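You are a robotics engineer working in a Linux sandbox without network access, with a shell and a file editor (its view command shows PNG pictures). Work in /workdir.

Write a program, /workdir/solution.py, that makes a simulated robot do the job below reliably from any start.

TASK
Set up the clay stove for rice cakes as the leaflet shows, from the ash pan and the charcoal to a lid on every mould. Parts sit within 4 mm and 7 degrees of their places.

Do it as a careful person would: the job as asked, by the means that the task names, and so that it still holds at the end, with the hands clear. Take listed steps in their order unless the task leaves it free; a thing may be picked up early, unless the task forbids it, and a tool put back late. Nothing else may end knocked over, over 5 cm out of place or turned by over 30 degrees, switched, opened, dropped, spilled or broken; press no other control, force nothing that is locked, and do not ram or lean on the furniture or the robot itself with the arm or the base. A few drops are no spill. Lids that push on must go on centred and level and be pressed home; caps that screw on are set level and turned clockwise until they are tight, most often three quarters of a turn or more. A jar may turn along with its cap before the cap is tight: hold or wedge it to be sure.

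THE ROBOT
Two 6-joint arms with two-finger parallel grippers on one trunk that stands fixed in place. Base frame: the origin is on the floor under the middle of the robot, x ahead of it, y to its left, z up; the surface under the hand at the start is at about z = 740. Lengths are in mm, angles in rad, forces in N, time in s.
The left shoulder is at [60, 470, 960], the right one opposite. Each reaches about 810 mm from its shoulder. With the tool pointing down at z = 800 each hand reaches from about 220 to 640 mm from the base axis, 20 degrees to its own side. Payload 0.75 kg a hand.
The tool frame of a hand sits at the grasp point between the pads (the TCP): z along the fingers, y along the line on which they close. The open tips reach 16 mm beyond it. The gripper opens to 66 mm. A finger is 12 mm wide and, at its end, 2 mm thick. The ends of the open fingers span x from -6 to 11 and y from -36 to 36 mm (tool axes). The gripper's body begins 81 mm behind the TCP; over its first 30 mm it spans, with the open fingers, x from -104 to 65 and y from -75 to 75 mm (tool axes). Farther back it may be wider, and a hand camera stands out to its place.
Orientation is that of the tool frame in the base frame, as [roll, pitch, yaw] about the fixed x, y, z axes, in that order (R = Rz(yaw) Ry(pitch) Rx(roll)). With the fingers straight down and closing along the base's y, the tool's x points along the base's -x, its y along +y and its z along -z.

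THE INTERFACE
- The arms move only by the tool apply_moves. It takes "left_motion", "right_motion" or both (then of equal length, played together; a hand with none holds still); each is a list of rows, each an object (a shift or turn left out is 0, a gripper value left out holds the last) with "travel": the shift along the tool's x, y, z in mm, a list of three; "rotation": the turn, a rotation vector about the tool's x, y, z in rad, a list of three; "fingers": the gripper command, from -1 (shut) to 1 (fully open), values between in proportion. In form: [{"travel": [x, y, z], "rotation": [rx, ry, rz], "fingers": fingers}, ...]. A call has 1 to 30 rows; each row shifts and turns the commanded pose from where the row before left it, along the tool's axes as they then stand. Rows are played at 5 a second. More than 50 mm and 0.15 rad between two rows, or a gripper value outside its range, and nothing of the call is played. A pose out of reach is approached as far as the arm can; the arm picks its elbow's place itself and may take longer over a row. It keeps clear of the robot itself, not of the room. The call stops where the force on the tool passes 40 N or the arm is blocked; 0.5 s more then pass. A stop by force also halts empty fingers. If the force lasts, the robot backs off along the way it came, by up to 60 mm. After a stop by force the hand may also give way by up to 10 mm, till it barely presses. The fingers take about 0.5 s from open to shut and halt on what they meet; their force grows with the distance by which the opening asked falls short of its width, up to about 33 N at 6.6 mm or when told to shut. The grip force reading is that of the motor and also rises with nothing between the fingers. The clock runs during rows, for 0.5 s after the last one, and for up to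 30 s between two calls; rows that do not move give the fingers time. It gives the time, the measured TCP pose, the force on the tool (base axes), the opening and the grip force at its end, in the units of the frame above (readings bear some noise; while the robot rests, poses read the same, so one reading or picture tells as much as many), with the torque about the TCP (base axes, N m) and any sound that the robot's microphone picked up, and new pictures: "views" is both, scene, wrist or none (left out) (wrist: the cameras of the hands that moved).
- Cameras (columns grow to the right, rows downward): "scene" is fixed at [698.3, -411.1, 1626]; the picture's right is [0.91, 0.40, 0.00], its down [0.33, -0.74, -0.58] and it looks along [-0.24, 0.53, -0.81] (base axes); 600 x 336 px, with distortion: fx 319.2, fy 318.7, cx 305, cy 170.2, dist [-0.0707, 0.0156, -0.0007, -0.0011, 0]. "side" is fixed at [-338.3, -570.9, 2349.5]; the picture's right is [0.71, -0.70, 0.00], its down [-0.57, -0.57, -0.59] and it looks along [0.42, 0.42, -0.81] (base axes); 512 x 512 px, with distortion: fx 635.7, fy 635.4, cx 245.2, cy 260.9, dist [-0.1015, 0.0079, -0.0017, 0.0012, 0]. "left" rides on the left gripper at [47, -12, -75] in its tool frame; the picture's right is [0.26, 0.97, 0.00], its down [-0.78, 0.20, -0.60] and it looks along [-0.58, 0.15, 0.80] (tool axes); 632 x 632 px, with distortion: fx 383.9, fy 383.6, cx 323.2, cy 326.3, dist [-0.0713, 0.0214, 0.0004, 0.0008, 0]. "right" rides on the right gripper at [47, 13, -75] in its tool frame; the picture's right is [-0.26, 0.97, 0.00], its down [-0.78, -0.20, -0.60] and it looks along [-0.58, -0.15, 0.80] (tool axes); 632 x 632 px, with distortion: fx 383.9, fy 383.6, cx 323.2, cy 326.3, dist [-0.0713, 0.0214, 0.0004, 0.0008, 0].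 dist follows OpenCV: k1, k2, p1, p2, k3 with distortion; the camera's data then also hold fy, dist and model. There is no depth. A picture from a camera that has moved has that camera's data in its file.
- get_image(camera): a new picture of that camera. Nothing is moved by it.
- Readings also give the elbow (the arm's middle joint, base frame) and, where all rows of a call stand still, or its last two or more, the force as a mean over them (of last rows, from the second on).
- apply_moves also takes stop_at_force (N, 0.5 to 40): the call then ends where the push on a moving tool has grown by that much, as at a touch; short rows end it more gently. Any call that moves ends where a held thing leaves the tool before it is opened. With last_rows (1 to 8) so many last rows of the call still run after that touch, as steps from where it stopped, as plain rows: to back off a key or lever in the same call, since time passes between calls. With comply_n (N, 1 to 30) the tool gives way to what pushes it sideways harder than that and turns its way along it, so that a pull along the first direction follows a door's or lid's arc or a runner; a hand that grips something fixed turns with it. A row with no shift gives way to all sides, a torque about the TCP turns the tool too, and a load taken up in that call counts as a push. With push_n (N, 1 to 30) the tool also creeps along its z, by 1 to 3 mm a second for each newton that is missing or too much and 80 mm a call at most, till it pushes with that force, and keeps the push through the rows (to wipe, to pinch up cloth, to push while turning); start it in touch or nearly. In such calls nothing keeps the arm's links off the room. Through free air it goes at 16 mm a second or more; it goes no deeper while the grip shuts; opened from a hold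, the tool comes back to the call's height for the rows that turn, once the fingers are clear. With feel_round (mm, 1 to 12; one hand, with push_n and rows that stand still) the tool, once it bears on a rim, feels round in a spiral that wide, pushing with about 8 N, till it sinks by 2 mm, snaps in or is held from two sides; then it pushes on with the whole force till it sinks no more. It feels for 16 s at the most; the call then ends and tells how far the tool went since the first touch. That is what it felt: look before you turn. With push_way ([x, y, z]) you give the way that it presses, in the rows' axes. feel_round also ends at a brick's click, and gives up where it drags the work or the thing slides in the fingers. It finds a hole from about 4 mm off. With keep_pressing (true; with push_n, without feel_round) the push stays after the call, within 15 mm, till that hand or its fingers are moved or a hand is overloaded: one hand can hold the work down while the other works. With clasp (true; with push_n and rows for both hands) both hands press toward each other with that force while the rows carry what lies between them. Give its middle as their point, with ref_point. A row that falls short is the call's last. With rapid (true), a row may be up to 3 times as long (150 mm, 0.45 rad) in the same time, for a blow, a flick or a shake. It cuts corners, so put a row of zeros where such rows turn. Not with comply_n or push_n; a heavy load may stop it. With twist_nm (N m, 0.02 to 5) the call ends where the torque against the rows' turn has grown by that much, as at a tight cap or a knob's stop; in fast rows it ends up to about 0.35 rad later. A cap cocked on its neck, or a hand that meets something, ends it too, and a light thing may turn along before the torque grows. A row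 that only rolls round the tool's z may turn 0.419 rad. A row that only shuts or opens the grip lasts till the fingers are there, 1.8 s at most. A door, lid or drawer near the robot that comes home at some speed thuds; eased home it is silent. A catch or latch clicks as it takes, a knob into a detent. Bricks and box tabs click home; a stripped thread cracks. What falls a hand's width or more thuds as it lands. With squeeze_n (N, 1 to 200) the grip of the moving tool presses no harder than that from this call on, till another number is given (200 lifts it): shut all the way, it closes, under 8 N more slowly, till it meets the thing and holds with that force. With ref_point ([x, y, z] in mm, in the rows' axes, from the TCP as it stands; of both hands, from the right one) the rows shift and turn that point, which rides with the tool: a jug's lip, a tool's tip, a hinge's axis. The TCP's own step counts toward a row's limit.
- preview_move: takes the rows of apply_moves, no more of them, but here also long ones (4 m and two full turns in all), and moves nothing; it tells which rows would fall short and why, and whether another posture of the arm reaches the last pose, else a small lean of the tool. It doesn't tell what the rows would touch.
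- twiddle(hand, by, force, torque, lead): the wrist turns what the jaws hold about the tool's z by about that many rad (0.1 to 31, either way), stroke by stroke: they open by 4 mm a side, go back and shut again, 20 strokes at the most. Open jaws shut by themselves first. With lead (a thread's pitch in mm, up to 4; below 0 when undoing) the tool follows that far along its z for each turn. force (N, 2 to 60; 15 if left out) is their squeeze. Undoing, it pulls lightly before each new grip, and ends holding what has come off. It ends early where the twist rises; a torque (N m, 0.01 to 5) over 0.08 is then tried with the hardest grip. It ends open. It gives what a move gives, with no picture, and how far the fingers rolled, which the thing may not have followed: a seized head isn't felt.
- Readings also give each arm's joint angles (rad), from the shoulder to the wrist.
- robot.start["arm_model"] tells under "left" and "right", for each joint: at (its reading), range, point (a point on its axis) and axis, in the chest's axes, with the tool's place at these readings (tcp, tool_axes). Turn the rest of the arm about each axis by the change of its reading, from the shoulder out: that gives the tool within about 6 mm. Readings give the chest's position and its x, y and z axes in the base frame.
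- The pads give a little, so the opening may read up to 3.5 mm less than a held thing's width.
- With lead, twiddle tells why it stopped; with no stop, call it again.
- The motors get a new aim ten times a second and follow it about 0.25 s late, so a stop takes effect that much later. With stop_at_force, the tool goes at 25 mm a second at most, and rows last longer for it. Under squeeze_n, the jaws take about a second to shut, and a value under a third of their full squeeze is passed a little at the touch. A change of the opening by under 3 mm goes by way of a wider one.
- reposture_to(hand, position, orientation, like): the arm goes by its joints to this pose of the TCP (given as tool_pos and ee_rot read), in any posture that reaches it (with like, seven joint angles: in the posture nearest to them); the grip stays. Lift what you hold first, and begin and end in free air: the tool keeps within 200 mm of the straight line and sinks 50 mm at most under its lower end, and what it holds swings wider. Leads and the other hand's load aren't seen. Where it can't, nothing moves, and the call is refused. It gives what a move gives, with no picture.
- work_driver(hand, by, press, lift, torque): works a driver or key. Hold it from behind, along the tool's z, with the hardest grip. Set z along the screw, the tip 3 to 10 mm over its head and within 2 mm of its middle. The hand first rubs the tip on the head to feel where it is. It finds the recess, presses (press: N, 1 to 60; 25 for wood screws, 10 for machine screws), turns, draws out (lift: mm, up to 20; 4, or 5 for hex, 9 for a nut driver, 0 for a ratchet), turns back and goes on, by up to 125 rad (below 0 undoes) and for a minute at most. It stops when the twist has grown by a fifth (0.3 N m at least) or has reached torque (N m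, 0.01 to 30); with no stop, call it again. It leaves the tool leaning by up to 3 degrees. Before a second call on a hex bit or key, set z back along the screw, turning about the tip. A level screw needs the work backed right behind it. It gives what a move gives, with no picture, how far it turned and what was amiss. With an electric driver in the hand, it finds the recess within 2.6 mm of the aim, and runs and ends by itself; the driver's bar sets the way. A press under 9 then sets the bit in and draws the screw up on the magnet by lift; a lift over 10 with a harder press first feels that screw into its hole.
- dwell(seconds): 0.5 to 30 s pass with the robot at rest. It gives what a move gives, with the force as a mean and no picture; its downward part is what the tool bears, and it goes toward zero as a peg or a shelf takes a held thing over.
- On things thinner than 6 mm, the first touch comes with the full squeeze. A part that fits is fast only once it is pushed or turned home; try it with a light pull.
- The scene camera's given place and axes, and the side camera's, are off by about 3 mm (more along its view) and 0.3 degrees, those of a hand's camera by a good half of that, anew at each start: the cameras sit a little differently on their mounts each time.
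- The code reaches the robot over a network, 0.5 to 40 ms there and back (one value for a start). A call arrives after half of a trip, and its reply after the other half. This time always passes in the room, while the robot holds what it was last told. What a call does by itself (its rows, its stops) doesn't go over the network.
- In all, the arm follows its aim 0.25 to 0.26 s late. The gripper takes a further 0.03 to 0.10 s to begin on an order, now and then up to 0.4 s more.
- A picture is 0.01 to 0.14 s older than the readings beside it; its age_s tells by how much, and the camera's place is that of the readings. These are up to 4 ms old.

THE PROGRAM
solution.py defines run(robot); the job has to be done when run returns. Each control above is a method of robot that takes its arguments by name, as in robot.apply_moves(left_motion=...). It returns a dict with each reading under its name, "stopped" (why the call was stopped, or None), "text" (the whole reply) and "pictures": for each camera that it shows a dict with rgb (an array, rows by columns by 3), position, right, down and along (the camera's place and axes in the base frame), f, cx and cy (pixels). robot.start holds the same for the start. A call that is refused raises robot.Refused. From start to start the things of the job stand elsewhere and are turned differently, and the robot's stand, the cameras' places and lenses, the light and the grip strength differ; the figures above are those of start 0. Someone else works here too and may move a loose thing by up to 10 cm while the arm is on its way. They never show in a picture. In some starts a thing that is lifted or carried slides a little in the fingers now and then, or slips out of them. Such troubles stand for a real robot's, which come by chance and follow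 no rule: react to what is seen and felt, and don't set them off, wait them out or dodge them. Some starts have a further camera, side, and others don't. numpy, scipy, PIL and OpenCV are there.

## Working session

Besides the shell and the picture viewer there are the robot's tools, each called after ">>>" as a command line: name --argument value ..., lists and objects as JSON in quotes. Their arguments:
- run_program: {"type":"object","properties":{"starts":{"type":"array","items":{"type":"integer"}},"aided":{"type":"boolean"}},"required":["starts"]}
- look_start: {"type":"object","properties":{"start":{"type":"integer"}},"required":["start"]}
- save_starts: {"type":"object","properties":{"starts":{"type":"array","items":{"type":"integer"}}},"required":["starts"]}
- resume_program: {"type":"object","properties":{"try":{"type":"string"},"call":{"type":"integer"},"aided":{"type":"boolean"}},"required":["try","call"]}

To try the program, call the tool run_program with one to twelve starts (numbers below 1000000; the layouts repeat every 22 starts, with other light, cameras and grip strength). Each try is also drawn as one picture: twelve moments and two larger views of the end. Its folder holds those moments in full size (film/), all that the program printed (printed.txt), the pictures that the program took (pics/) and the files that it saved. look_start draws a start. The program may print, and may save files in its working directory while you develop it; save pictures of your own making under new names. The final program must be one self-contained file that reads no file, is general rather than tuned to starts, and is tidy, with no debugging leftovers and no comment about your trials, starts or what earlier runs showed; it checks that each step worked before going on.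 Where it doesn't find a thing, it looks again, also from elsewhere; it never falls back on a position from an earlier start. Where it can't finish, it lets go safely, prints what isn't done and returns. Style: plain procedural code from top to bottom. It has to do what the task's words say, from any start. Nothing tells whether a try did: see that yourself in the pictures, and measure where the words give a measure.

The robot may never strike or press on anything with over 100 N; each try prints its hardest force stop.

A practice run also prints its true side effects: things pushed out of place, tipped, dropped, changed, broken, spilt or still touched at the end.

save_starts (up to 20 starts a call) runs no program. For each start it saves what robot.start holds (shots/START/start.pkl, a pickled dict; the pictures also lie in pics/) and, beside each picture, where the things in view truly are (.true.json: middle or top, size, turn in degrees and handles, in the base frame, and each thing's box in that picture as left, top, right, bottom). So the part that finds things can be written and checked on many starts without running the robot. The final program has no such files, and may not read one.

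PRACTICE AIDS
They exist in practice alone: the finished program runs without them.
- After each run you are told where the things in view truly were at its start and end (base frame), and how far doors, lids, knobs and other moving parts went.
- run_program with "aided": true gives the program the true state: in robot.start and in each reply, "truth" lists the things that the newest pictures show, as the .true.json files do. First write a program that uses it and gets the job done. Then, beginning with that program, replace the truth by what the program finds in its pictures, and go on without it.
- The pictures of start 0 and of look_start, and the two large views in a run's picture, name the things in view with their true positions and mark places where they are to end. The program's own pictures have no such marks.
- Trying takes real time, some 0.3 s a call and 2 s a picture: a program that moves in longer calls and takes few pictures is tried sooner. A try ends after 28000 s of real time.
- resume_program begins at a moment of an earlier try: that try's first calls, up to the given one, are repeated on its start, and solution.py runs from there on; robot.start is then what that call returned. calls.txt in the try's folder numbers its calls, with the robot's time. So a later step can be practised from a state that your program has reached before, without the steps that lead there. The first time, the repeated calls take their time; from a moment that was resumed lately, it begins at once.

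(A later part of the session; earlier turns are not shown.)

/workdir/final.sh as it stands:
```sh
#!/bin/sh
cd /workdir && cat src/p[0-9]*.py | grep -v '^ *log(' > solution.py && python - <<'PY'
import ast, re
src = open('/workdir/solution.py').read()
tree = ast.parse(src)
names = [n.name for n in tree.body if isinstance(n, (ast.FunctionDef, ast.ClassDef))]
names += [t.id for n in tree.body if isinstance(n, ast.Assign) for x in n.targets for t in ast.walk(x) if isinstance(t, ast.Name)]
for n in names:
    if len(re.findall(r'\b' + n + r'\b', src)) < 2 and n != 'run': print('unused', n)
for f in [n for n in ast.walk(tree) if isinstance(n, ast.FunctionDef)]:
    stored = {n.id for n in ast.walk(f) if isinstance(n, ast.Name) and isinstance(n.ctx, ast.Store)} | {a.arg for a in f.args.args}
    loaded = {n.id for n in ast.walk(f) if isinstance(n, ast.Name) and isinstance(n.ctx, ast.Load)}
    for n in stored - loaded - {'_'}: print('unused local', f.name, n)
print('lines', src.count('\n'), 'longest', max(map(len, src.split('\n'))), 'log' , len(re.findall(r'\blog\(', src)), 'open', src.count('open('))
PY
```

```bash
cd /workdir && cp -r src tmp/src_030 && ./final.sh && wc solution.py && sed -n 1,420p solution.py
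```

```text
unused local candidates score
lines 2096 longest 149 log 0 open 0
 2096 13161 98326 solution.py
"""Sets up the clay stove: ash pan, charcoal basket, mould plate, seven moulds, seven lids.

Lengths are in mm and angles in rad. Poses are 4 x 4 matrices in the base frame.
The hand cameras find the parts and, while they do, calibrate the arms.
"""
from itertools import islice, takewhile
from types import SimpleNamespace as Record

import cv2
import numpy as np
from scipy.spatial.transform import Rotation

DEG = np.pi / 180
TABLE = 740.0
UP = np.array([0.0, 0.0, 1.0])
inv = np.linalg.inv
norm = np.linalg.norm


class Trouble(Exception):
    """A step that could not be done."""


# ---------------------------------------------------------------- poses

def rot_x(a):
    c, s = np.cos(a), np.sin(a)
    return np.array([[1, 0, 0], [0, c, -s], [0, s, c]])


def rot_y(a):
    c, s = np.cos(a), np.sin(a)
    return np.array([[c, 0, s], [0, 1, 0], [-s, 0, c]])


def rot_z(a):
    c, s = np.cos(a), np.sin(a)
    return np.array([[c, -s, 0], [s, c, 0], [0, 0, 1]])


def frame(place, axes=None):
    pose = np.eye(4)
    pose[:3, 3] = place
    if axes is not None:
        pose[:3, :3] = axes
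    return pose


def nudge(step):
    """The pose of a shift and a rotation vector."""
    return frame(step[:3], cv2.Rodrigues(np.array(step[3:], float))[0])


def step_of(pose):
    return np.r_[pose[:3, 3], Rotation.from_matrix(pose[:3, :3]).as_rotvec()]


def adjoint(pose):
    """Turns a small step given in this pose's own axes into one in the axes that hold it."""
    axes = pose[:3, :3]
    return np.block([[axes, np.cross(pose[:3, 3], axes.T).T], [np.zeros((3, 3)), axes]])


def carried(pose, points):
    return np.asarray(points, float) @ pose[:3, :3].T + pose[:3, 3]


def shifted(pose, by):
    return frame(by) @ pose


def spun(pose, point, angle):
    """The pose, turned about the vertical through a point."""
    return frame(point, rot_z(angle)) @ frame(-point) @ pose


def wrap(angle, period=2 * np.pi):
    return (angle + period / 2) % period - period / 2


def way(angle):
    return np.array([np.cos(angle), np.sin(angle), 0.0])


def bearing(vector):
    return np.arctan2(vector[1], vector[0])


def lean_of(pose):
    return np.arccos(np.clip(pose[2, 2], -1, 1))


def upright(pose, turn=0.0):
    return frame(pose[:3, 3], rot_z(bearing(pose[:3, 0]) + turn))


def on_table(pose):
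    return frame([*pose[:2, 3], TABLE], upright(pose)[:3, :3])


def hand_axes(heading, tilt):
    """Fingers down, camera looking toward the heading, finger tips swung that way by the tilt."""
    return rot_z(heading) @ rot_y(-tilt) @ np.diag([-1.0, 1.0, -1.0])


# ---------------------------------------------------------------- arm model

SHOULDERS = {'left': np.array([60.0, 470.0, 960.0]), 'right': np.array([60.0, -470.0, 960.0])}
JOINT_SIGNS = {'left': np.array([-1, 1, 1, -1, 1, -1]), 'right': np.ones(6)}
JOINT_LOW = np.array([-2.9, -1.7, 0.42, -2.4, 0.16, -2.88])
JOINT_HIGH = np.array([2.9, 1.218, 3.0, 2.4, 2.15, 2.88])
UPPER_ARM, CRANK, FOREARM, HAND = np.hypot(60, 300), np.arctan2(60, 300), 300.0, 199.7
TOOL_AXES = np.array([[0.0, 0, 1], [0, 1, 0], [-1, 0, 0]])
WRIST_REACH = 602.0

# Spread of an arm's unknown errors: joint zeros, joint scales, sag per N m, sag per N m of
# the load, shoulder place and lean, link lengths, tool place and lean, and a local rest.
ERROR_SPREAD = np.r_[np.array([1, 1, 1.2, 2.5, 2.5, 2.5]) * DEG, np.full(6, 0.004),
                     np.array([0.1, 0.15, 0.6, 0.6]) * DEG, np.array([0.15, 0.2, 0.8, 0.8]) * DEG,
                     [10, 10, 10, 0.3 * DEG, 0.3 * DEG], [3, 3], [2, 2, 2, 0.3 * DEG, 0.3 * DEG],
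                     np.full(3, 0.6), np.full(3, 0.12 * DEG)]
ERRORS = len(ERROR_SPREAD)


def links(q, longer=(0.0, 0.0)):
    """Joint axes, elbow, wrist and tool pose, from the shoulder."""
    waist = rot_z(q[0])
    upper = waist @ rot_y(q[1] + CRANK)
    elbow = upper[:, 2] * (UPPER_ARM + longer[0])
    fore = waist @ rot_y(q[1] + q[2] - np.pi / 2)
    wrist = elbow + fore[:, 0] * (FOREARM + longer[1])
    hand = fore @ rot_x(q[3]) @ rot_y(q[4])
    axes = np.array([UP, waist[:, 1], waist[:, 1], fore[:, 0], hand[:, 1], hand[:, 0]])
    return axes, elbow, wrist, frame(wrist + hand[:, 0] * HAND, hand @ rot_x(q[5]) @ TOOL_AXES)


def ideal_pose(arm, q):
    return shifted(links(q)[3], arm.shoulder)


def ideal_joints(arm, pose):
    wrist = pose[:3, 3] - pose[:3, 2] * HAND - arm.shoulder
    span = np.clip(norm(wrist), 50, UPPER_ARM + FOREARM - 0.1)
    waist = bearing(wrist)
    rise = np.arccos((UPPER_ARM ** 2 + span ** 2 - FOREARM ** 2) / (2 * UPPER_ARM * span))
    shoulder = np.arctan2(np.hypot(wrist[0], wrist[1]), wrist[2]) - rise - CRANK
    elbow = np.arccos((span ** 2 - UPPER_ARM ** 2 - FOREARM ** 2) / (2 * UPPER_ARM * FOREARM)) + CRANK
    m = (rot_z(waist) @ rot_y(shoulder + elbow - np.pi / 2)).T @ pose[:3, :3] @ TOOL_AXES.T
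    return np.array([waist, shoulder, elbow, np.arctan2(m[1, 0], -m[2, 0]),
                     np.arccos(np.clip(m[0, 0], -1, 1)), np.arctan2(m[0, 1], m[0, 2])])


def torques(arm, q):
    """Joint torques (N m) from the arm's own weight and from its load."""
    axes, elbow, wrist, tool = links(q)
    pivots = np.array([np.zeros(3), np.zeros(3), elbow, wrist, wrist, wrist])

    def of(mass, place, joints):
        lever = (place - pivots) / 1000
        return 9.81 * mass * (axes[:, 1] * lever[:, 0] - axes[:, 0] * lever[:, 1]) * (np.arange(6) < joints)

    own = of(0.8, 0.7 * elbow, 2) + of(0.7, 0.45 * elbow + 0.55 * wrist, 3) + of(0.75, carried(tool, [-8, 0, -110]), 6)
    load = of(arm.held.mass, carried(tool, arm.grasp[:3, 3]), 6) if arm.held else np.zeros(6)
    return own, load


def true_pose(arm, q, errors=None, weight=None):
    """Where the tool truly is at these joint readings, by the calibration so far."""
    e = arm.errors if errors is None else errors
    own, load = weight or torques(arm, q)
    bent = q + e[:6] + e[6:12] * (q - [0, 0.3, 1.7, 0, 1.2, 0])
    bent[1:5] += e[12:16] * (own - [0, 6, 2.7, 0, 0, 0])[1:5] + e[16:20] * load[1:5]
    base = nudge(np.r_[arm.shoulder + e[20:23], e[23:25], 0])
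    return base @ links(bent, e[25:27])[3] @ nudge(np.r_[e[27:32], 0] + e[32:])


def joints_for(arm, pose, rounds=3):
    """Joint readings that put the tool truly at this pose."""
    aim = pose
    for _ in range(rounds):
        q = ideal_joints(arm, aim)
        aim = ideal_pose(arm, q) @ inv(true_pose(arm, q)) @ pose
    return ideal_joints(arm, aim)


def joint_room(q):
    return min((q - JOINT_LOW).min(), (JOINT_HIGH - q).min())


def within_reach(arm, pose):
    """The pose, drawn toward the shoulder as far as the arm's length demands."""
    wrist = pose[:3, 3] - pose[:3, 2] * HAND - arm.shoulder
    beyond = norm(wrist[:2]) - np.sqrt(max((WRIST_REACH - 8) ** 2 - wrist[2] ** 2, 1e4))
    return shifted(pose, -max(beyond, 0) * way(bearing(wrist)))


def tool(arm):
    return true_pose(arm, arm.q)


# ---------------------------------------------------------------- moving

# A joint comes to rest short of its command by: a constant, friction, sag, friction that
# grows with the weight, and sag from the load. These are first guesses; the arm learns its own.
LAG_GUESS = DEG * np.array([[0, 0.2, 0, 0, 0], [0, 0.2, -0.1, 0.16, -0.9], [0, 0.25, 0, 0.08, -0.9],
                            [0, 0.25, 0, 0, -1.5], [0, 0.4, 0, 0, -1.5], [0, 0.3, 0, 0, 0]])
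LAG_SPREAD = DEG * np.array([0.4, 0.15, 0.08, 0.04, 0.5])
STICKING = 0.12 * DEG


def new_arm(name):
    return Record(name=name, shoulder=SHOULDERS[name], errors=np.zeros(ERRORS), held=None, grasp=None,
                  lag=LAG_GUESS.copy(), lag_doubt=np.tile(np.diag(LAG_SPREAD ** 2), (6, 1, 1)),
                  going=np.zeros(6), adrift=True, white=np.full(3, 170.0), mount=None, mount_known=False,
                  looked_from=np.eye(4), view=None, parked=False, failed_at=[], daring=0.0, leaflet=np.array([700.0, 400.0]))


def note(job, reply):
    job.reply = reply
    for arm in job.arms:
        arm.q = np.delete(reply[arm.name + '_joint angles'], 2) * JOINT_SIGNS[arm.name]
        arm.opening = reply[arm.name + '_opening']


def read_pose(job, arm):
    turn = Rotation.from_euler('xyz', job.reply[arm.name + '_ee_rot'])
    return frame(job.reply[arm.name + '_tool_pos'], turn.as_matrix())


def lag_terms(arm, q, going):
    own, load = torques(arm, q)
    return np.c_[np.ones(6), going, own, going * np.abs(own), load]


def learn_lag(arm, driven):
    terms = lag_terms(arm, arm.q, arm.going)
    for j in np.flatnonzero(driven):
        doubt = arm.lag_doubt[j] + np.diag([0.06 * DEG, 0.04 * DEG, 0, 0, 0]) ** 2
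        gain = doubt @ terms[j] / (terms[j] @ doubt @ terms[j] + (0.1 * DEG) ** 2)
        arm.lag[j] += gain * np.clip(arm.command[j] - arm.q[j] - terms[j] @ arm.lag[j], -DEG, DEG)
        arm.lag_doubt[j] = doubt - np.outer(gain, terms[j] @ doubt)


def resting_command(arm):
    """The command under which the arm stays where it is and presses on nothing."""
    q = np.clip(arm.q, JOINT_LOW, JOINT_HIGH)
    return q + (lag_terms(arm, q, np.zeros(6)) * arm.lag).sum(1)


def anchor(job, arm):
    """Makes the arm's command known again by sending it to where it is. For free air only."""
    command = resting_command(arm)
    pose = ideal_pose(arm, command)
    try:
        note(job, job.robot.reposture_to(hand=arm.name, position=pose[:3, 3].tolist(),
                                         orientation=Rotation.from_matrix(pose[:3, :3]).as_euler('xyz').tolist(),
                                         like=np.insert(command * JOINT_SIGNS[arm.name], 2, 0).tolist()))
    except job.robot.Refused:
        return
    arm.command, arm.adrift = command, False


def send(job, arm, rows, views='none'):
    """Plays rows. Returns False where an arm was stopped or fell short, which changes its command."""
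    note(job, job.robot.apply_moves(**{arm.name + '_motion': rows}, views=views))
    halted = job.reply['stopped'] or 'out of reach' in job.reply['text']
    for each in job.arms:
        if halted and (each is arm or each.name in str(job.reply['stopped'])):
            each.command, each.adrift = ideal_joints(each, read_pose(job, each)), True
    return not halted


def play(job, arm, commands, opening=None, picture=False):
    """Plays joint commands as rows. Tells whether all of them were played."""
    poses, rows = [ideal_pose(arm, q) for q in [arm.command] + commands], []
    for start, end in zip(poses, poses[1:]):
        whole = step_of(inv(start) @ end)
        count = int(max(norm(whole[:3]) / 47, norm(whole[3:]) / 0.142)) + 1
        travel, turn = whole[:3] / count, whole[3:] / count
        rows += [{'travel': Rotation.from_rotvec(-i * turn).apply(travel).tolist(), 'rotation': turn.tolist()} for i in range(count)]
    arm.command = commands[-1]
    rows += [{}] * picture
    if opening is not None:
        rows[0]['fingers'] = opening / 33 - 1
    return all(send(job, arm, rows[i:i + 30], 'wrist' if picture and i + 30 >= len(rows) else 'none') for i in range(0, len(rows), 30))


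def follow(job, arm, poses, touching=False, **options):
    """Leads the tool through true poses, commanding each joint beyond its friction."""
    expected, command, commands = arm.q.copy(), arm.command.copy(), []
    driven = np.zeros(6, bool)
    for pose in poses:
        q = joints_for(arm, pose)
        moves = np.abs(q - expected) > STICKING
        arm.going = np.where(moves, np.sign(q - expected), arm.going)
        expected = np.where(moves, q, expected)
        command = np.where(moves, q + (lag_terms(arm, q, arm.going) * arm.lag).sum(1), command)
        commands.append(command)
        driven |= moves
    arm.parked = False
    done = play(job, arm, commands, **options)
    if done and not touching and not arm.adrift:
        learn_lag(arm, driven)
    return done


def eased(count):
    """Shares of a way that start and end gently."""
    pace = np.minimum(1, 0.45 * np.minimum(np.arange(count) + 1, count - np.arange(count)))
    return np.cumsum(pace) / pace.sum()


def line(start, end, pace=20.0):
    turn = step_of(inv(start) @ end)[3:]
    shift = end[:3, 3] - start[:3, 3]
    count = int(max(norm(shift) / pace, norm(turn) / 0.09) + 0.6) + 1
    return [shifted(start @ nudge(np.r_[0, 0, 0, turn * t]), shift * t) for t in eased(count)]


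def swing(arm, start, end, pace=42.0):
    """A way round the shoulder on which height, tilt and wrist roll change evenly."""
    def numbers(pose):
        wrist = pose[:3, 3] - pose[:3, 2] * HAND - arm.shoulder
        own = rot_z(-bearing(wrist)) @ pose[:3, :3]
        lean = np.cross(-UP, own[:, 2])
        lean *= np.arccos(np.clip(-own[2, 2], -1, 1)) / max(norm(lean), 1e-9)
        upright = nudge(np.r_[0, 0, 0, -lean])[:3, :3] @ own
        return np.r_[bearing(wrist), norm(wrist[:2]), pose[2, 3], lean[:2], bearing(-upright[:, 0])]

    def pose_at(n):
        axes = rot_z(n[0]) @ nudge([0, 0, 0, n[3], n[4], 0])[:3, :3] @ hand_axes(n[5], 0)
        place = arm.shoulder + n[1] * way(n[0]) + axes[:, 2] * HAND
        return frame([place[0], place[1], n[2]], axes)

    a, b = numbers(start), numbers(end)
    gap = b - a
    length = norm([gap[0] * max(a[1], b[1]), gap[1], gap[2]]) + HAND * norm(gap[3:5])
    count = int(max(length / pace, norm([gap[0] + gap[5], gap[3], gap[4]]) / 0.13) + 1.5) + 1
    return [pose_at(a + gap * t) for t in eased(count)]


def miss(arm, pose):
    return tool(arm)[:3, 3] - pose[:3, 3]


def grip(job, arm, opening):
    """Sets the fingers to an opening and gives them time."""
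    send(job, arm, [{'fingers': opening / 33 - 1}])


# ---------------------------------------------------------------- shapes

# Picture layers in which edges are sought: redness, paleness and blackness.
CLAY, LIGHT, BLACK = range(3)
FAR, ALL, NEAR = -1, 0, 1


def arc(layer, radius, height, inside=1, side=ALL, centre=(0, 0), count=48):
    """Edge points on a circle, as rows of place, direction, facing and layer.

    The layer is higher to the left of the direction. A point shows where it faces the camera.
    """
    out = np.array([way(a) for a in (np.arange(count) + 0.5) * 2 * np.pi / count])
    facing = out * side if side else np.tile(UP, (count, 1))
    return np.c_[radius * out + [*centre, height], inside * np.cross(UP, out), facing, np.full(count, layer)]


def bar(layer, start, end, count, facing=UP):
    places = np.linspace(start, end, count)
    direction = (places[-1] - places[0]) / norm(places[-1] - places[0])
    return np.c_[places, np.tile([*direction, *facing, layer], (count, 1))]


def both_sides(edge, axis):
    flip = np.where(np.arange(3) == axis, -1, 1)
    return np.r_[edge, edge * np.r_[flip, -flip, flip, 1]]


def clear_of_lugs(edge):
    return edge[np.abs(edge[:, 1]) > 21]


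def hole_arcs(layer, radius, height, side):
    return np.vstack([arc(layer, radius, height, -1, side, hole[:2], 20) for hole in HOLES])


def outline(*edges):
    """Edges in one table, with their number in a last column."""
    return np.vstack([np.c_[edge, np.full(len(edge), i)] for i, edge in enumerate(edges)])


def block(xs, ys, zs):
    return np.array([(x, y, z) for x in xs for y in ys for z in zs], float)


def drum(x, y, radius, heights):
    return np.array([radius * way(a) + [x, y, z] for z in heights for a in np.arange(24) * np.pi / 12])


# Each part is described from the middle of its underside. The stove's opening faces -y, its
# notches and the plate's lugs lie on x, and the pan's handle points along -y.
HOLES = [np.zeros(3)] + [67.8 * way((30 + 60 * i) * DEG) for i in range(6)]
NOTCHES = both_sides(both_sides(bar(CLAY, (116, 18, 120.6), (124, 18, 120.6), 5), 0), 1)
JAMBS = both_sides(bar(CLAY, (36.5, -105.4, 33), (36.5, -105.4, 11), 14, (0, -1, 0)), 0)
LINTEL = arc(CLAY, 111, 34.5, 1, NEAR, count=144)[101:115]
PAN_ENDS = [bar(LIGHT, (-28, 74.2, 20.8), (28, 74.2, 20.8), 12), bar(LIGHT, (30, -37.9, 31.5), (-30, -37.9, 31.5), 12),
            both_sides(bar(CLAY, (6.8, -73, 23), (6.8, -48, 23), 7, (-1, 0, 0)), 0),
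            both_sides(bar(CLAY, (6.3, -73, 9), (6.3, -48, 9), 7, (1, 0, 0)), 0),
            bar(CLAY, (-4, -77.4, 10.5), (4, -77.4, 10.5), 5, (0, -1, 0))]
BASKET_TOP = [arc(LIGHT, 52.7, 32, -1), arc(LIGHT, 8.6, 56.5, count=16)]
EDGES = {
    'stove': outline(clear_of_lugs(arc(CLAY, 126.7, 119.4, 1, FAR, count=120)),
                     clear_of_lugs(arc(CLAY, 114.6, 120.8, -1, NEAR, count=96)),
                     clear_of_lugs(arc(CLAY, 114.1, 111.9, -1, FAR, count=96)),
                     arc(CLAY, 122.5, 82.5, -1, NEAR, count=72), arc(CLAY, 124.8, 95.2, 1, NEAR, count=72),
                     arc(CLAY, 108.6, 0, 1, NEAR), NOTCHES, JAMBS, LINTEL),
    'pan': outline(both_sides(bar(LIGHT, (32, 70, 23), (32, -30, 23), 18), 0), *PAN_ENDS),
    'basket': outline(arc(BLACK, 53.6, 0, 1, NEAR), arc(LIGHT, 54.8, 32.2, 1, NEAR), *BASKET_TOP),
    'plate': outline(clear_of_lugs(arc(CLAY, 111.7, 10.6, 1, FAR, count=64)),
                     clear_of_lugs(arc(CLAY, 111.5, 0.4, 1, NEAR, count=64)),
```

```bash
cd /workdir && sed -n 420,1010p solution.py
```

```text
                     clear_of_lugs(arc(CLAY, 111.5, 0.4, 1, NEAR, count=64)),
                     hole_arcs(CLAY, 24.2, 10.6, NEAR), hole_arcs(CLAY, 24.4, 0.9, FAR),
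                     both_sides(both_sides(bar(CLAY, (125, 14.8, 10.7), (114, 14.8, 10.7), 5, (0, -1, 0)), 0), 1),
                     both_sides(both_sides(bar(CLAY, (125, 14.3, 0.5), (114, 14.3, 0.5), 5, (0, 1, 0)), 0), 1)),
    'mould': outline(arc(CLAY, 24.4, 22.5, -1, NEAR), arc(CLAY, 28.7, 22, 1, FAR), arc(CLAY, 28.3, 13.5, 1, NEAR)),
    'lid': outline(arc(CLAY, 28.9, 8.6, 1, FAR), arc(CLAY, 28.9, 6, 1, NEAR)),
}
EDGES_AT_STOVE = {
    'pan': outline(both_sides(bar(CLAY, (35.1, 74, 23.6), (35.1, 20, 23.6), 14), 0),
                   bar(CLAY, (-30, 77, 22.3), (30, 77, 22.3), 14),
                   both_sides(bar(CLAY, (41.6, -38, 30), (41.6, -38, 8), 7, (0, -1, 0)), 0), *PAN_ENDS),
    'basket': outline(arc(LIGHT, 54.8, 32.2), *BASKET_TOP),
    'plate': outline(hole_arcs(LIGHT, 24.15, 10.9, NEAR), hole_arcs(LIGHT, 24.35, 11, FAR)),
    'lid': outline(arc(LIGHT, 28.9, 9)),
}

# Upright rings that fill each part: middle x and y, inner and outer radius, bottom and top.
SOLIDS = {
    'stove': [(0, 0, 0, 107, 0, 8), (0, 0, 0, 109.5, 8, 45), (0, 0, 88, 114, 45, 62), (0, 0, 96, 120, 62, 82),
              (0, 0, 101, 123, 82, 110), (0, 0, 115, 125.5, 110, 118)],
    'pan': [(0, 45, 0, 46, 0, 23), (0, -8, 0, 48, 0, 30), (0, -60, 0, 16, 0, 23)],
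    'basket': [(0, 0, 0, 55, 0, 32), (0, 0, 0, 9, 32, 56)],
    'plate': [(0, 0, 0, 111.5, 0, 10.5), (113, 0, 0, 17, 0, 10.5), (-113, 0, 0, 17, 0, 10.5)],
    'mould': [(0, 0, 0, 28, 12.5, 22.5), (0, 0, 0, 21, 0, 12.5)],
    'lid': [(0, 0, 0, 29, 6, 9), (0, 0, 0, 21, 0, 13), (0, 0, 0, 9, 13, 34)],
    'all lids': [(0, 0, 0, 96, 118, 140), (0, 0, 0, 76, 140, 161)],
}

# Convex pieces that cover each part.
HULLS = {kind: [drum(x, y, outer, heights) for x, y, _, outer, *heights in SOLIDS[kind]] for kind in SOLIDS}
HULLS['pan'] = [block((-35, 0, 35), (-10, 20, 50, 77), (0, 22)), block((-42, -20, 20, 42), (-39, -36), (0, 32)),
                block((-35, 35), (-36, -10), (23,)), block((-6, 6), (-78, -60, -39), (8, 23))]
RADIUS = {'stove': 126.5, 'pan': 80.0, 'basket': 55.0, 'plate': 127.0, 'mould': 28.0, 'lid': 29.0}
MASS = {'stove': 0.0, 'pan': 0.15, 'basket': 0.2, 'plate': 0.6, 'mould': 0.03, 'lid': 0.03}
COUNT = {'stove': 1, 'plate': 1, 'basket': 1, 'pan': 1, 'mould': 7, 'lid': 7}

# The middle of the pads' working ends, in the tool's frame.
PAD = np.array([3.0, 0.0, 11.0])


def finger_edges(opening):
    half = opening / 2
    return outline(both_sides(bar(BLACK, (-3.2, half + 0.4, 10.9), (-18.5, half + 4.6, -31.3), 14), 1),
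                   both_sides(bar(BLACK, (13.1, half + 11.8, -8.7), (8.5, half + 3.6, 12.5), 12), 1),
                   both_sides(bar(BLACK, (5.0, half, 15.6), (0.8, half, 15.6), 6), 1))


def finger_corners(opening, side):
    corners = np.array([(-2, -0.3, 16), (8.3, -0.3, 16), (8.3, 2.7, 16), (14, 13, -10), (-11, 2.2, -10),
                        (-23, 5.4, -43), (-29, 7, -58), (25, 5, -43), (23, 26, -40), (-40, 45, -55), (-45, 90, -62)])
    return (corners + [0, opening / 2, 0]) * [1, side, 1]


def solids_of(things):
    """The upright rings that fill these parts. Those of a part that leans are the taller for it."""
    rings = []
    for thing in things:
        pose = place(thing)
        for x, y, inner, outer, low, high in SOLIDS[thing.kind]:
            ends = carried(pose, [(x, y, low), (x, y, high)])
            sway = max(outer * norm(pose[:2, 2]) - 2, 0)
            rings.append([*ends[0, :2], inner, outer, ends[:, 2].min() - sway, ends[:, 2].max() + sway])
    return np.array(rings).reshape(-1, 6)


def hidden_by(rings, points, eye):
    """Which points the rings hide from the eye."""
    run = (eye - points)[:, None]
    rise = np.copysign(np.maximum(np.abs(run[..., 2]), 1), run[..., 2])
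    low, high = np.sort([(rings[:, i] - points[:, 2:]) / rise for i in (4, 5)], 0)
    low, high = np.maximum(low, np.minimum(1.5 / np.abs(rise), 0.04)), np.minimum(high, 1)
    start, run = points[:, None, :2] - rings[:, :2], run[..., :2]
    closest = np.clip(-(start * run).sum(2) / ((run * run).sum(2) + 1e-9), low, high)
    near, first, last = (norm(start + run * share[..., None], axis=2) for share in (closest, low, high))
    return ((high > low) & (near < rings[:, 3] + 0.7) & (np.maximum(first, last) > rings[:, 2])).any(1)


# ---------------------------------------------------------------- pictures

def project(view, points):
    lens = view.lens
    depth = np.maximum(points[..., 2], 1)
    x, y = points[..., 0] / depth, points[..., 1] / depth
    k1, k2, p1, p2 = lens['dist'][:4]
    r2 = np.minimum(x * x + y * y, 3)
    gain = 1 + k1 * r2 + k2 * r2 * r2
    return np.stack([lens['f'] * (x * gain + 2 * p1 * x * y + p2 * (r2 + 2 * x * x)) + lens['cx'],
                     lens['fy'] * (y * gain + p1 * (r2 + 2 * y * y) + 2 * p2 * x * y) + lens['cy']], -1)


def sample(image, pixels):
    pixels = pixels.astype(np.float32)
    return cv2.remap(image, pixels[..., 0], pixels[..., 1], cv2.INTER_LINEAR)


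def shadow(view, points):
    """The pixels that a convex thing covers, given its points in the camera's frame."""
    hull = cv2.convexHull(np.clip(project(view, points), -3000, 3000).astype(np.int32))
    return cv2.fillConvexPoly(np.zeros_like(view.free), hull, 1)


def blank_out(view, pixels):
    view.free &= 1 - cv2.dilate(pixels, cv2.getStructuringElement(cv2.MORPH_ELLIPSE, (9, 9)))


def take_view(job, arm):
    """The hand camera's last picture, white balanced and split into layers."""
    picture = job.reply['pictures'][arm.name]
    rgb = cv2.GaussianBlur(picture['rgb'].astype(np.float32), (0, 0), 0.7)
    pixels = rgb[:len(rgb) * 2 // 3:4, ::4].reshape(-1, 3)
    plain = pixels[(pixels.min(1) > 80) & (pixels.max(1) < 1.6 * pixels.min(1))]
    if len(plain) > 0.1 * len(pixels):
        arm.white = np.median(plain, 0)
    rgb *= 170 / arm.white
    red = rgb[..., 0]
    view = Record(arm=arm, time=job.reply['clock'], lens=picture, rgb=rgb)
    view.layers = np.dstack([red - rgb[..., 2], rgb[..., 1:].mean(2), -np.minimum(red, 110)])
    view.slopes = [cv2.GaussianBlur(cv2.Sobel(view.layers, -1, 1 - i, i, scale=1 / 8), (0, 0), 1.2) for i in (0, 1)]
    view.free = np.pad(np.ones((red.shape[0] - 10, red.shape[1] - 10), np.uint8), 5)
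    if arm.mount is None:
        axes = Rotation.from_matrix(np.array([picture['right'], picture['down'], picture['along']]).T)
        arm.mount = inv(read_pose(job, arm)) @ frame(picture['position'], axes.as_matrix())
    if not arm.mount_known and arm.opening > 60:
        found = fit(view, finger_edges(arm.opening), inv(arm.mount), np.diag([1.5] * 3 + [0.2 * DEG] * 3) ** 2, 3.5)
        if found.support > 0.8:
            arm.mount, arm.mount_known = inv(found.pose), True
    for side in (-1, 1):
        blank_out(view, shadow(view, carried(inv(arm.mount), finger_corners(arm.opening, side))))
    return view


def colours_at(view, points):
    """How much of each colour the picture has at a grid of points in the camera's frame."""
    pixels = project(view, points)
    red, green, blue = np.moveaxis(sample(view.rgb, pixels), 2, 0)
    clay = np.clip(((red - blue) / (red + 15) - 0.25) / 0.2, 0, 1)
    return {'clay': clay, 'bright': clay * np.clip((red - blue - 65) / 40, 0, 1),
            'tan': clay * np.clip((green - 42) / 20, 0, 1), 'black': np.clip((65 - red) / 20, 0, 1) * (1 - clay),
            'steel': np.clip((blue - red) / (red + 15) / 0.05, 0, 1),
            'free': (sample(view.free, pixels) * (points[..., 2] > 20)).astype(np.float32)}


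def camera(arm):
    return tool(arm) @ arm.mount


def in_sight(view, edges, pose):
    """Which edge points face the camera and fall on the free part of the picture."""
    toward = inv(pose)[:3, 3] - edges[:, :3]
    points = carried(pose, edges[:, :3])
    facing = (toward * edges[:, 6:9]).sum(1) > 0
    return facing & (points[:, 2] > 20) & (sample(view.free, project(view, points)[None])[0] > 0)


def edge_marks(view, edges, pose):
    """Pixels of the edge points, their uphill normals, and how a step of the part moves them."""
    points = carried(pose, edges[:, :3])
    pixels = project(view, points)
    moves = np.stack([(project(view, points + 0.1 * axis) - pixels) / 0.1 for axis in pose[:3, :3].T], 1)
    along = (moves * edges[:, 3:6, None]).sum(1)
    normals = along[:, ::-1] * [1, -1] / (norm(along, axis=1)[:, None] + 1e-9)
    pull = (moves * normals[:, None]).sum(2)
    return pixels, normals, np.c_[pull, np.cross(edges[:, :3], pull)]


def pick_layer(values, edges):
    return values[np.arange(len(edges)), ..., edges[:, 9].astype(int)]


def seek_edges(view, edges, pixels, normals, reach):
    """Distance along each normal to the best edge, and how steep that edge is."""
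    steps = np.arange(-np.ceil(reach) - 2, np.ceil(reach) + 3)
    profile = pick_layer(sample(view.layers, pixels[:, None] + steps[:, None] * normals[:, None]), edges)
    slope = (profile[:, 2:] - profile[:, :-2]) / 2
    before, here, after = slope[:, :-2], slope[:, 1:-1], slope[:, 2:]
    peaks = np.where((here >= before) & (here > after), here, 0)
    best = np.arange(len(edges)), (np.sqrt(np.maximum(peaks, 0)) * np.exp(-(steps[2:-2] / reach) ** 2)).argmax(1)
    fine = (before - after)[best] / np.minimum(2 * (before - 2 * here + after)[best], -1e-6)
    return steps[2:-2][best[1]] + np.clip(fine, -1, 1), peaks[best]


def best_shift(view, edges, pixels, normals, reach):
    """The shift in the picture that lays the edge points on the most edges."""
    steps = np.linspace(-reach, reach, 2 * int(min(reach / 1.5, 14)) + 1)
    shifts = np.stack(np.meshgrid(steps, steps), -1).reshape(-1, 2)
    moved = pixels[:, None] + shifts
    slope = sum(pick_layer(sample(view.slopes[i], moved), edges) * normals[:, i:i + 1] for i in (0, 1))
    return shifts[(np.tanh(slope / 8).mean(0) - 0.08 * (norm(shifts, axis=1) / reach) ** 2).argmax()]


def fit(view, edges, guess, doubt, slack):
    """Fits edges to the picture, from a pose in the camera's frame that may be some mm off.

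    Gives the pose, the step that leads there from the guess, the doubt that is left, and the
    share of the edge points that lie on an edge of the picture.
    """
    groups = np.eye(int(edges[:, 10].max()) + 1)[edges[:, 10].astype(int)]
    pixels, normals, pulls = edge_marks(view, edges, guess)
    scale = view.lens['f'] / np.median(carried(guess, edges[:, :3])[:, 2])
    reach = np.clip(slack * scale, 3, 45)
    offsets = normals @ best_shift(view, edges, pixels, normals, reach)
    prior = np.zeros((6 + groups.shape[1],) * 2)
    prior[:6, :6] = inv(doubt)
    prior[6:, 6:] = np.eye(groups.shape[1]) / (0.3 ** 2 + (0.2 * scale) ** 2)
    step = np.linalg.solve(pulls.T @ pulls / 4 + prior[:6, :6], pulls.T @ offsets / 4)
    close = max(1.2, 0.45 * scale)
    for share in (0.6, 0.4, 0.25, 0.15, 0, 0):
        width = max(reach * share, 2.2 * close)
        pixels, normals, pulls = edge_marks(view, edges, guess @ nudge(step))
        offsets, steepness = seek_edges(view, edges, pixels, normals, width)
        terms, wanted, rest = np.c_[pulls, groups], offsets + pulls @ step, offsets
        for _ in range(3):
            weights = np.clip((steepness - 1.5) / 4, 0, 1) / (1 + (rest / (0.4 * width)) ** 2) ** 2 / (0.25 * width) ** 2
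            knowledge = terms.T * weights @ terms + prior
            solution = np.linalg.solve(knowledge, terms.T * weights @ wanted)
            rest = wanted - terms @ solution
        step = solution[:6]
    on_edge = (steepness > 2.5) & (np.abs(wanted - pulls @ step) < 1.5 * close) & (np.abs(rest) < close)
    return Record(pose=guess @ nudge(step), step=step, doubt=inv(knowledge)[:6, :6], support=on_edge.mean(),
                  surprise=step @ prior[:6, :6] @ step, edges=edges, on_edge=on_edge)


# ---------------------------------------------------------------- the map

# One Kalman filter holds the errors of both arms and six numbers for each part at rest.
# A part that has been put into the stove has its pose relative to the stove.
ON_TABLE = np.array([1, 1, 0.2, 0.15 * DEG, 0.15 * DEG, 1])
IN_HAND = np.array([1.5, 0.7, 1.5, 1.5 * DEG, 3 * DEG, 1.5 * DEG])
ENOUGH_SUPPORT = {'stove': 0.55, 'pan': 0.6, 'basket': 0.5, 'plate': 0.6, 'mould': 0.62, 'lid': 0.62}


def place(thing):
    return place(thing.base) @ thing.pose if thing.base else thing.pose


def spot(thing):
    return place(thing)[:3, 3]


def parts(job, kind):
    return [thing for thing in job.things if thing.kind == kind]


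def stove_of(job):
    return parts(job, 'stove')[0]


def slots(job, thing):
    return 2 * ERRORS + 6 * [other is thing for other in job.things].index(True) + np.arange(6)


def arm_slots(job, arm):
    return ERRORS * (arm is job.arms[1]) + np.arange(ERRORS)


def remember(job, kind, pose, spread, base=None, sightings=0):
    thing = Record(kind=kind, mass=MASS[kind], pose=pose, base=base, sightings=sightings, misses=0, seen=None,
                   seated=False, covered=False)
    job.things.append(thing)
    job.doubt = np.pad(job.doubt, (0, 6))
    job.doubt[-6:, -6:] = np.diag(np.square(spread))
    return thing


def forget(job, thing):
    gone = slots(job, thing)
    job.doubt = np.delete(np.delete(job.doubt, gone, 0), gone, 1)
    job.things = [other for other in job.things if other is not thing]


def loosen(job, thing, shift, turn):
    own = slots(job, thing)[[0, 1, 5]]
    job.doubt[own, own] += np.square([shift, shift, turn])


def let_calibration_age(job, arm):
    """The local part of the calibration fades with the way gone since the last look."""
    gone = step_of(inv(arm.looked_from) @ tool(arm))
    keep = np.exp(-0.05 - norm(gone[:3]) / 200 - norm(gone[3:]))
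    local = arm_slots(job, arm)[-6:]
    arm.errors[-6:] *= keep
    job.doubt[local] *= keep
    job.doubt[:, local] *= keep
    job.doubt[local, local] += (1 - keep ** 2) * ERROR_SPREAD[-6:] ** 2
    arm.looked_from = tool(arm)


def error_effects(arm):
    """How each calibration number moves the tool, in its own axes."""
    weight, back = torques(arm, arm.q), inv(tool(arm))
    changes = np.diag(0.01 * ERROR_SPREAD)
    return np.array([step_of(back @ true_pose(arm, arm.q, arm.errors + change, weight)) for change in changes]).T / changes.sum(0)


def edges_at(job, kind, pose):
    """The edges that a part shows at this pose, against the table or against the stove."""
    for stove in parts(job, 'stove') if kind in EDGES_AT_STOVE else ():
        x, y, z = carried(inv(stove.pose), pose[:3, 3])
        if z > 3 and (np.hypot(x, y) < 130 or (kind == 'pan' and abs(x) < 12 and -225 < y < 0)):
            return EDGES_AT_STOVE[kind]
    return EDGES[kind]


def visible_edges(job, view, thing, pose):
    """The part's edge points that the view should show, and the share that they make up."""
    eye, edges = camera(view.arm), edges_at(job, thing.kind, pose)
< truncated lines 307-312 >
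... 1)


def mistaken(view, thing, pose):
    """Whether what fits as a lid on the stove has a mould's dark hollow in place of a pale dome."""
    colours = colours_at(view, carried(pose, drum(0, 0, 13, [7]))[None])
    return thing.kind == 'lid' and thing.base and ((colours['tan'] - 0.7) * colours['free']).sum() < 1


def sight(job, view, thing, slack=None):
    """Fits a known part in the view and lets the filter learn from it.

    Gives True if it is there, False if it is not, and None if the view cannot tell.
    """
    if thing.kind == 'stove' and thing.sightings and job.doubt.diagonal()[slots(job, thing)[5]] > (3 * DEG) ** 2:
        turned = turned_to_fit(view, 'stove', thing.pose, 30)
        if turned is None:
            return None
        thing.pose = turned
    arm, pose = view.arm, place(thing)
    edges, share = visible_edges(job, view, thing, pose)
    guess = inv(camera(arm)) @ pose
    if len(edges) < 16 or norm(guess[:3, 3]) > 520 + 1.5 * RADIUS[thing.kind]:
        return None
    effect = np.zeros((6, len(job.doubt)))
    effect[:, slots(job, thing)] = np.eye(6)
    if thing.base:
        effect[:, slots(job, thing.base)] = adjoint(inv(thing.pose))
    effect[:, arm_slots(job, arm)] = -adjoint(inv(pose) @ tool(arm)) @ view.effects
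    doubt = effect @ job.doubt @ effect.T + np.diag([0.25, 0.25, 0.3] + [0.3 / RADIUS[thing.kind]] * 3) ** 2
    slack = slack or 1.5 + 2.5 * np.sqrt(np.linalg.eigvalsh(doubt[:3, :3]).max())
    glimpse = share < 0.25
    if glimpse and (slack > 13 or not thing.sightings):
        return None
    found = fit(view, edges, guess, doubt, slack)
    if found.support < ENOUGH_SUPPORT[thing.kind] + 0.12 * glimpse or found.surprise > 30 or mistaken(view, thing, found.pose):
        return False if share > 0.55 else None
    gain = job.doubt @ effect.T @ inv(doubt)
    change = gain @ found.step
    job.doubt -= gain @ (doubt - found.doubt - np.diag(0.03 * found.step) ** 2) @ gain.T
    job.doubt = (job.doubt + job.doubt.T) / 2
    for each in job.arms:
        each.errors += change[arm_slots(job, each)]
    for other, step in zip(job.things, change[2 * ERRORS:].reshape(-1, 6)):
        other.pose = other.pose @ nudge(step)
    thing.sightings, thing.misses, thing.seen, thing.found = thing.sightings + 1, 0, view.time, found
    if thing.seated:
        thing.base.misses = 0
    return True


def sight_known(job, view):
    """Sights every known part, the large and near ones first, and marks those that are gone."""
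    eye = camera(view.arm)[:3, 3]
    for thing in sorted(job.things, key=lambda other: norm(spot(other) - eye) / RADIUS[other.kind]):
        if not thing.covered and sight(job, view, thing) is False and not thing.seated:
            kept = job.doubt.copy()
            loosen(job, thing, 8, 5 * DEG)
            if not sight(job, view, thing):
                job.doubt = kept
                thing.misses += 1


# ---------------------------------------------------------------- finding parts

CELL = 3.2

# How high above the table each part sits in the stove.
LEVEL = {'basket': 43.8, 'plate': 111.9, 'mould': 110.1, 'lid': 127.0}
PAN_HOME = frame([0, -75.5, 7.7])
PAN_NOSE = np.array([0.0, 77.0, 0.0])


def band(inner, outer):
    return lambda x, y: (np.hypot(x, y) >= inner) & (np.hypot(x, y) < outer)


def box(half, near, far):
    return lambda x, y: (np.abs(x) < half) & (y > near) & (y < far)


def hole_patches(x, y):
    return np.any([np.hypot(x - hole[0], y - hole[1]) < 17 for hole in HOLES], 0)


# Seen from above at a height, over a range of turns, a part shows these colours in these patches.
LOOKS = {
    'stove': (120, [0], [('bright', 1, band(113, 125)), ('bright', -0.7, band(85, 106)), ('clay', -0.3, band(132, 144))]),
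    'plate': (8, range(0, 60, 10), [('clay', 1, band(94, 106)), ('clay', -0.6, hole_patches), ('clay', -0.6, band(118, 128))]),
    'basket': (26, [0], [('black', 1, band(0, 50)), ('black', -1, band(64, 76))]),
    'pan': (17, range(0, 360, 10), [('steel', 0.6, box(30, -34, 72)), ('clay', 0.7, box(5, -73, -46)),
                                    ('clay', -0.7, lambda x, y: box(24, -88, -30)(x, y) & ~box(11, -82, -38)(x, y)),
                                    ('steel', -0.5, lambda x, y: box(58, -40, 98)(x, y) & ~box(46, -40, 86)(x, y))]),
    'mould': (19, [0], [('clay', 1, band(0, 25)), ('tan', -1, band(0, 19)), ('clay', -1, band(34, 41))]),
    'lid': (10, [0], [('tan', 1, band(0, 25)), ('clay', -1, band(34, 41))]),
}


def candidates(view, kind):
    """Poses on the table at which the view has the colours of that kind of part, the likeliest first."""
    height, turns, patches = LOOKS[kind]
    eye = camera(view.arm)
    grid = np.dstack(np.meshgrid(np.arange(90, 900, CELL), eye[1, 3] + np.arange(-520, 520, CELL), [TABLE + height]))
    colours = colours_at(view, carried(inv(eye), grid))
    size = int((RADIUS[kind] + 24) / CELL)
    xs, ys = np.meshgrid(*[np.arange(-size, size + 1) * CELL] * 2)
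    scores = np.zeros((len(turns),) + grid.shape[:2], np.float32)
    for score, turn in zip(scores, np.array(turns) * DEG):
        for colour, weight, inside in patches:
            mask = inside(xs * np.cos(turn) + ys * np.sin(turn), ys * np.cos(turn) - xs * np.sin(turn))
            kernel = (mask / mask.sum()).astype(np.float32)
            shown = cv2.filter2D(colours['free'], -1, kernel, borderType=cv2.BORDER_CONSTANT)
            total = cv2.filter2D(colours[colour] * colours['free'], -1, kernel, borderType=cv2.BORDER_CONSTANT)
            score += np.where(shown > 0.55, weight * total / np.maximum(shown, 0.55), -1)
    best = scores.max(0)
    peaks = np.argwhere((best == cv2.dilate(best, np.ones((size, size)))) & (best > 0.42))
    peaks = sorted(map(tuple, peaks), key=lambda peak: -best[peak])[:3 * COUNT[kind]]
    return [frame([*grid[peak][:2], TABLE], rot_z(turns[scores[:, peak[0], peak[1]].argmax()] * DEG)) for peak in peaks]


def match(view, edges, pose):
    """How well these edges lie on the picture's, from 0 to 1."""
    shown = edges[in_sight(view, edges, pose)]
    if len(shown) < len(edges) / 4:
        return 0
    offsets, steepness = seek_edges(view, shown, *edge_marks(view, shown, pose)[:2], 2.5)
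    return (np.tanh(steepness / 8) * np.exp(-(offsets / 2.5) ** 2)).sum() / max(len(shown), len(edges) / 2)


def turned_to_fit(view, kind, pose, degrees):
    """The pose of the stove or the plate, turned by up to so many degrees to fit its notches or lugs. None if they do not show."""
    guess, edges = inv(camera(view.arm)) @ pose, EDGES[kind]
    rims = edges[(edges[:, 10] < 2) & in_sight(view, edges, guess)]
    if len(rims) < 25:
        return None
    centred = fit(view, rims, guess, np.diag([15, 15, 15, 0.07, 0.07, 1e-3]) ** 2, 14).pose
    keys = NOTCHES if kind == 'stove' else edges[edges[:, 10] >= 2]
    score, turn = max((match(view, keys, centred @ frame(0, rot_z(a))), a) for a in np.arange(-degrees, degrees, 0.75) * DEG)
    return pose @ frame(0, rot_z(turn)) if score > 0.3 else None


def fitted_pan(view, pose):
    """The pose near this one at which the pan's edges fit best. Its thin walls mislead a fit that starts askew."""
    eye, doubt = camera(view.arm), np.diag([8, 8, 6, 0.03, 0.03, 0.03]) ** 2
    edges = EDGES['pan'][in_sight(view, EDGES['pan'], inv(eye) @ pose)]
    if len(edges) < 16:
        return None
    fits = [fit(view, edges, inv(eye) @ upright(pose, turn * DEG), doubt, 10) for turn in (0, 4, -4, 8, -8)]
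    return on_table(eye @ max(fits, key=lambda found: found.support).pose)


def edge_grain(image):
    """For each pixel, the edge's direction as a doubled angle, so that it does not matter which side is the darker."""
    dx, dy = (cv2.Sobel(image, -1, 1 - i, i, scale=1 / 8) for i in (0, 1))
    return np.dstack([(dx * dx - dy * dy).sum(2), (2 * dx * dy).sum(2)]) / ((dx * dx + dy * dy).sum(2, keepdims=True) + 6 ** 2)


def plate_pattern(turn):
    """The edge grain of the plate from above."""
    steps = np.arange(-42, 43) * CELL
    points = carried(frame(0, rot_z(-turn)), np.dstack(np.meshgrid(steps, steps, [0])))
    x, y = np.abs(points[..., 0]), np.abs(points[..., 1])
    holes = norm(points[:, :, None] - np.array(HOLES), axis=3).min(2) - 24.2
    depth = np.minimum(holes, np.maximum(111.5 - np.hypot(x, y), np.minimum(127 - x, 14.5 - y)))
    return edge_grain(np.dstack([8 * np.tanh(depth / 4)] * 2).astype(np.float32))


def fallen_plate(view, stove):
    """The pose, relative to the stove, of a plate that lies on its rim or leans against it. None if there is none."""
    planes = [(frame(120 * UP), 40)]
    for lean in np.array([27, 36, 45]) * DEG:
        foot = frame([126.5 + min(120 / np.tan(lean), 223 * np.cos(lean)), 0, 0], rot_y(lean))
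        planes += [(frame(0, rot_z(turn)) @ foot @ frame([-111.5, 0, 0]), 10) for turn in ROUND]
    patterns, options = [(plate_pattern(turn), turn) for turn in np.arange(0, 180, 4) * DEG], []
    for plane, cells in planes:
        seen_from, steps = inv(camera(view.arm)) @ stove.pose @ plane, np.arange(-42 - cells, 43 + cells) * CELL
        if seen_from[2, 3] > 100 and -seen_from[:3, 2] @ seen_from[:3, 3] > 0.5 * norm(seen_from[:3, 3]):
            pixels = project(view, carried(seen_from, np.dstack(np.meshgrid(steps, steps, [10.5]))))
            grain = edge_grain(sample(view.layers[..., :2], pixels)) * sample(view.free, pixels)[..., None]
            for pattern, turn in patterns:
                _, score, _, (x, y) = cv2.minMaxLoc(cv2.matchTemplate(grain, pattern, cv2.TM_CCORR))
                options.append((score / norm(pattern, axis=2).sum(), plane @ frame([steps[x + 42], steps[y + 42], 0], rot_z(turn))))
    score, pose = max(options, key=lambda option: option[0], default=(0, None))
    return pose if score > 0.4 else None


def leaflet_gap(arm, points):
    """How far the points are from the leaflet, which leans back behind the stove and to the left of it."""
    x, y, z = points.T
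    return np.maximum(arm.leaflet[0] + 0.3 * (z - TABLE) - x, arm.leaflet[1] - y).min()


def guesses(job, view, kind):
    """Where a lacking part may be: pose, base, spread and slack.

    The leaflet's drawings do not count. The pan may stick in the doorway, and a part that was dropped may lie on the stove.
    """
    stove = next((thing for thing in parts(job, 'stove') if thing.seen == view.time and kind == job.kind), None)
    if stove and kind == 'pan':
        seen_from = inv(camera(view.arm)) @ stove.pose
        depths = [shifted(PAN_HOME, [0, -out, 0]) for out in range(0, 112, 2)]
        yield max(depths, key=lambda pose: match(view, EDGES_AT_STOVE[kind], seen_from @ pose)), stove, [1.5, 4, 2, 0.04, 0.02, 0.02], 5
    for pose in candidates(view, kind):
        points = carried(pose, [(0, 0, 0), PAN_NOSE] if kind == 'pan' else [(0, 0, 0)])
        near = [other for other in job.things
                if norm((points - spot(other))[:, :2], axis=1).min() < 0.7 * max(RADIUS[other.kind], RADIUS[kind])]
        if leaflet_gap(view.arm, pose[None, :3, 3]) > 0 and all(other.misses or (kind == 'stove' and other.base) for other in near):
            if kind in ('stove', 'plate', 'pan'):
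                pose = fitted_pan(view, pose) if kind == 'pan' else turned_to_fit(view, kind, pose, 90)
            if pose is not None:
                yield pose, None, ON_TABLE * [150, 150, 1, 1, 1, 0.2], 5 + 0.06 * RADIUS[kind]
    if kind == job.kind == 'plate':
        pose = fallen_plate(view, stove_of(job))
        if pose is not None:
            yield pose, stove_of(job), [8, 8, 8, 0.08, 0.08, 0.06], 8
    for point in block(*[np.arange(-96, 97, 32)] * 2, [LEVEL[kind]]) if stove and kind in ('basket', 'mould', 'lid') else ():
        to_eye = camera(view.arm)[:3, 3] - carried(stove.pose, point)
        if norm(point[:2]) + RADIUS[kind] < 140 and to_eye[2] > 0.6 * norm(to_eye):
            yield frame(point), stove, [20, 20, 6, 0.12, 0.12, 0.1], 18


def discover(job, view, kind):
    """Adds the parts of a kind that the view shows and the map lacks."""
    for pose, base, spread, slack in guesses(job, view, kind):
        known = [other for other in parts(job, kind) if not other.misses]
        if kind not in lacking(job):
            return
        thing = remember(job, kind, pose, spread, base)
        if not sight(job, view, thing, slack) or any(norm(spot(other) - spot(thing)) < RADIUS[kind] for other in known):
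            forget(job, thing)
            continue
        old = min((other for other in parts(job, kind) if other.misses), key=lambda other: norm(spot(other) - spot(thing)), default=None)
        if old:
            if kind == 'stove' and thing.pose[:3, 0] @ old.pose[:3, 0] < 0:
                turn_half_round(job, thing)
            for other in job.things:
                other.base = thing if other.base is old else other.base
            forget(job, old)


def turn_half_round(job, thing):
    own, half = slots(job, thing), frame(0, rot_z(np.pi))
    thing.pose = thing.pose @ half
    job.doubt[own] = adjoint(half) @ job.doubt[own]
    job.doubt[:, own] = job.doubt[:, own] @ adjoint(half).T


def lacking(job):
    """The kinds of which the map has fewer parts than the job."""
    known = [thing.kind for thing in job.things + [arm.held for arm in job.arms] if thing and not thing.misses]
    return [kind for kind in COUNT if known.count(kind) < COUNT[kind]]


def sight_held(job, view):
    """Fits the held part, which may have slid or swung in the fingers, and blanks it out of the view."""
    arm, kind = view.arm, view.arm.held.kind
    edges, fits = edges_at(job, kind, tool(arm) @ arm.grasp), []
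    into_part = adjoint(inv(arm.grasp) @ frame(PAD))
    for give, swung in [(1, 0)] + [(2.5, angle * DEG) for angle in (0, 5, -5, 10, -10, 16, -16, 24, -24)]:
        guess = inv(arm.mount) @ frame(PAD, rot_y(swung)) @ frame(-PAD) @ arm.grasp
        shown = edges[in_sight(view, edges, guess)]
        if len(shown) > 12 and not any(found.support > 0.85 for _, found in fits):
            found = fit(view, shown, guess, into_part @ np.diag(IN_HAND * give) ** 2 @ into_part.T, 3.0 * give)
            if found.support > ENOUGH_SUPPORT[kind] and found.surprise < 30:
                fits.append((found.support - 0.04 * give - 0.55 * norm(step_of(inv(arm.grasp) @ arm.mount @ found.pose)[3:]), found))
    arm.held.seen = view.time if fits else None
    if fits:
        arm.held.found = max(fits, key=lambda option: option[0])[1]
        arm.grasp = arm.mount @ arm.held.found.pose
    pose = inv(arm.mount) @ arm.grasp
    covered = np.max([shadow(view, carried(pose, hull)) for hull in HULLS[kind]], 0)
    for x, y, _ in HOLES if kind == 'plate' else ():
        covered &= 1 - np.min([shadow(view, carried(pose, drum(x, y, 24, [z]))) for z in (0, 10.5)], 0)
    blank_out(view, covered)


def look(job, arm, seek=False):
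    """Works the hand camera's last picture into the map."""
    let_calibration_age(job, arm)
    view = arm.view = take_view(job, arm)
```

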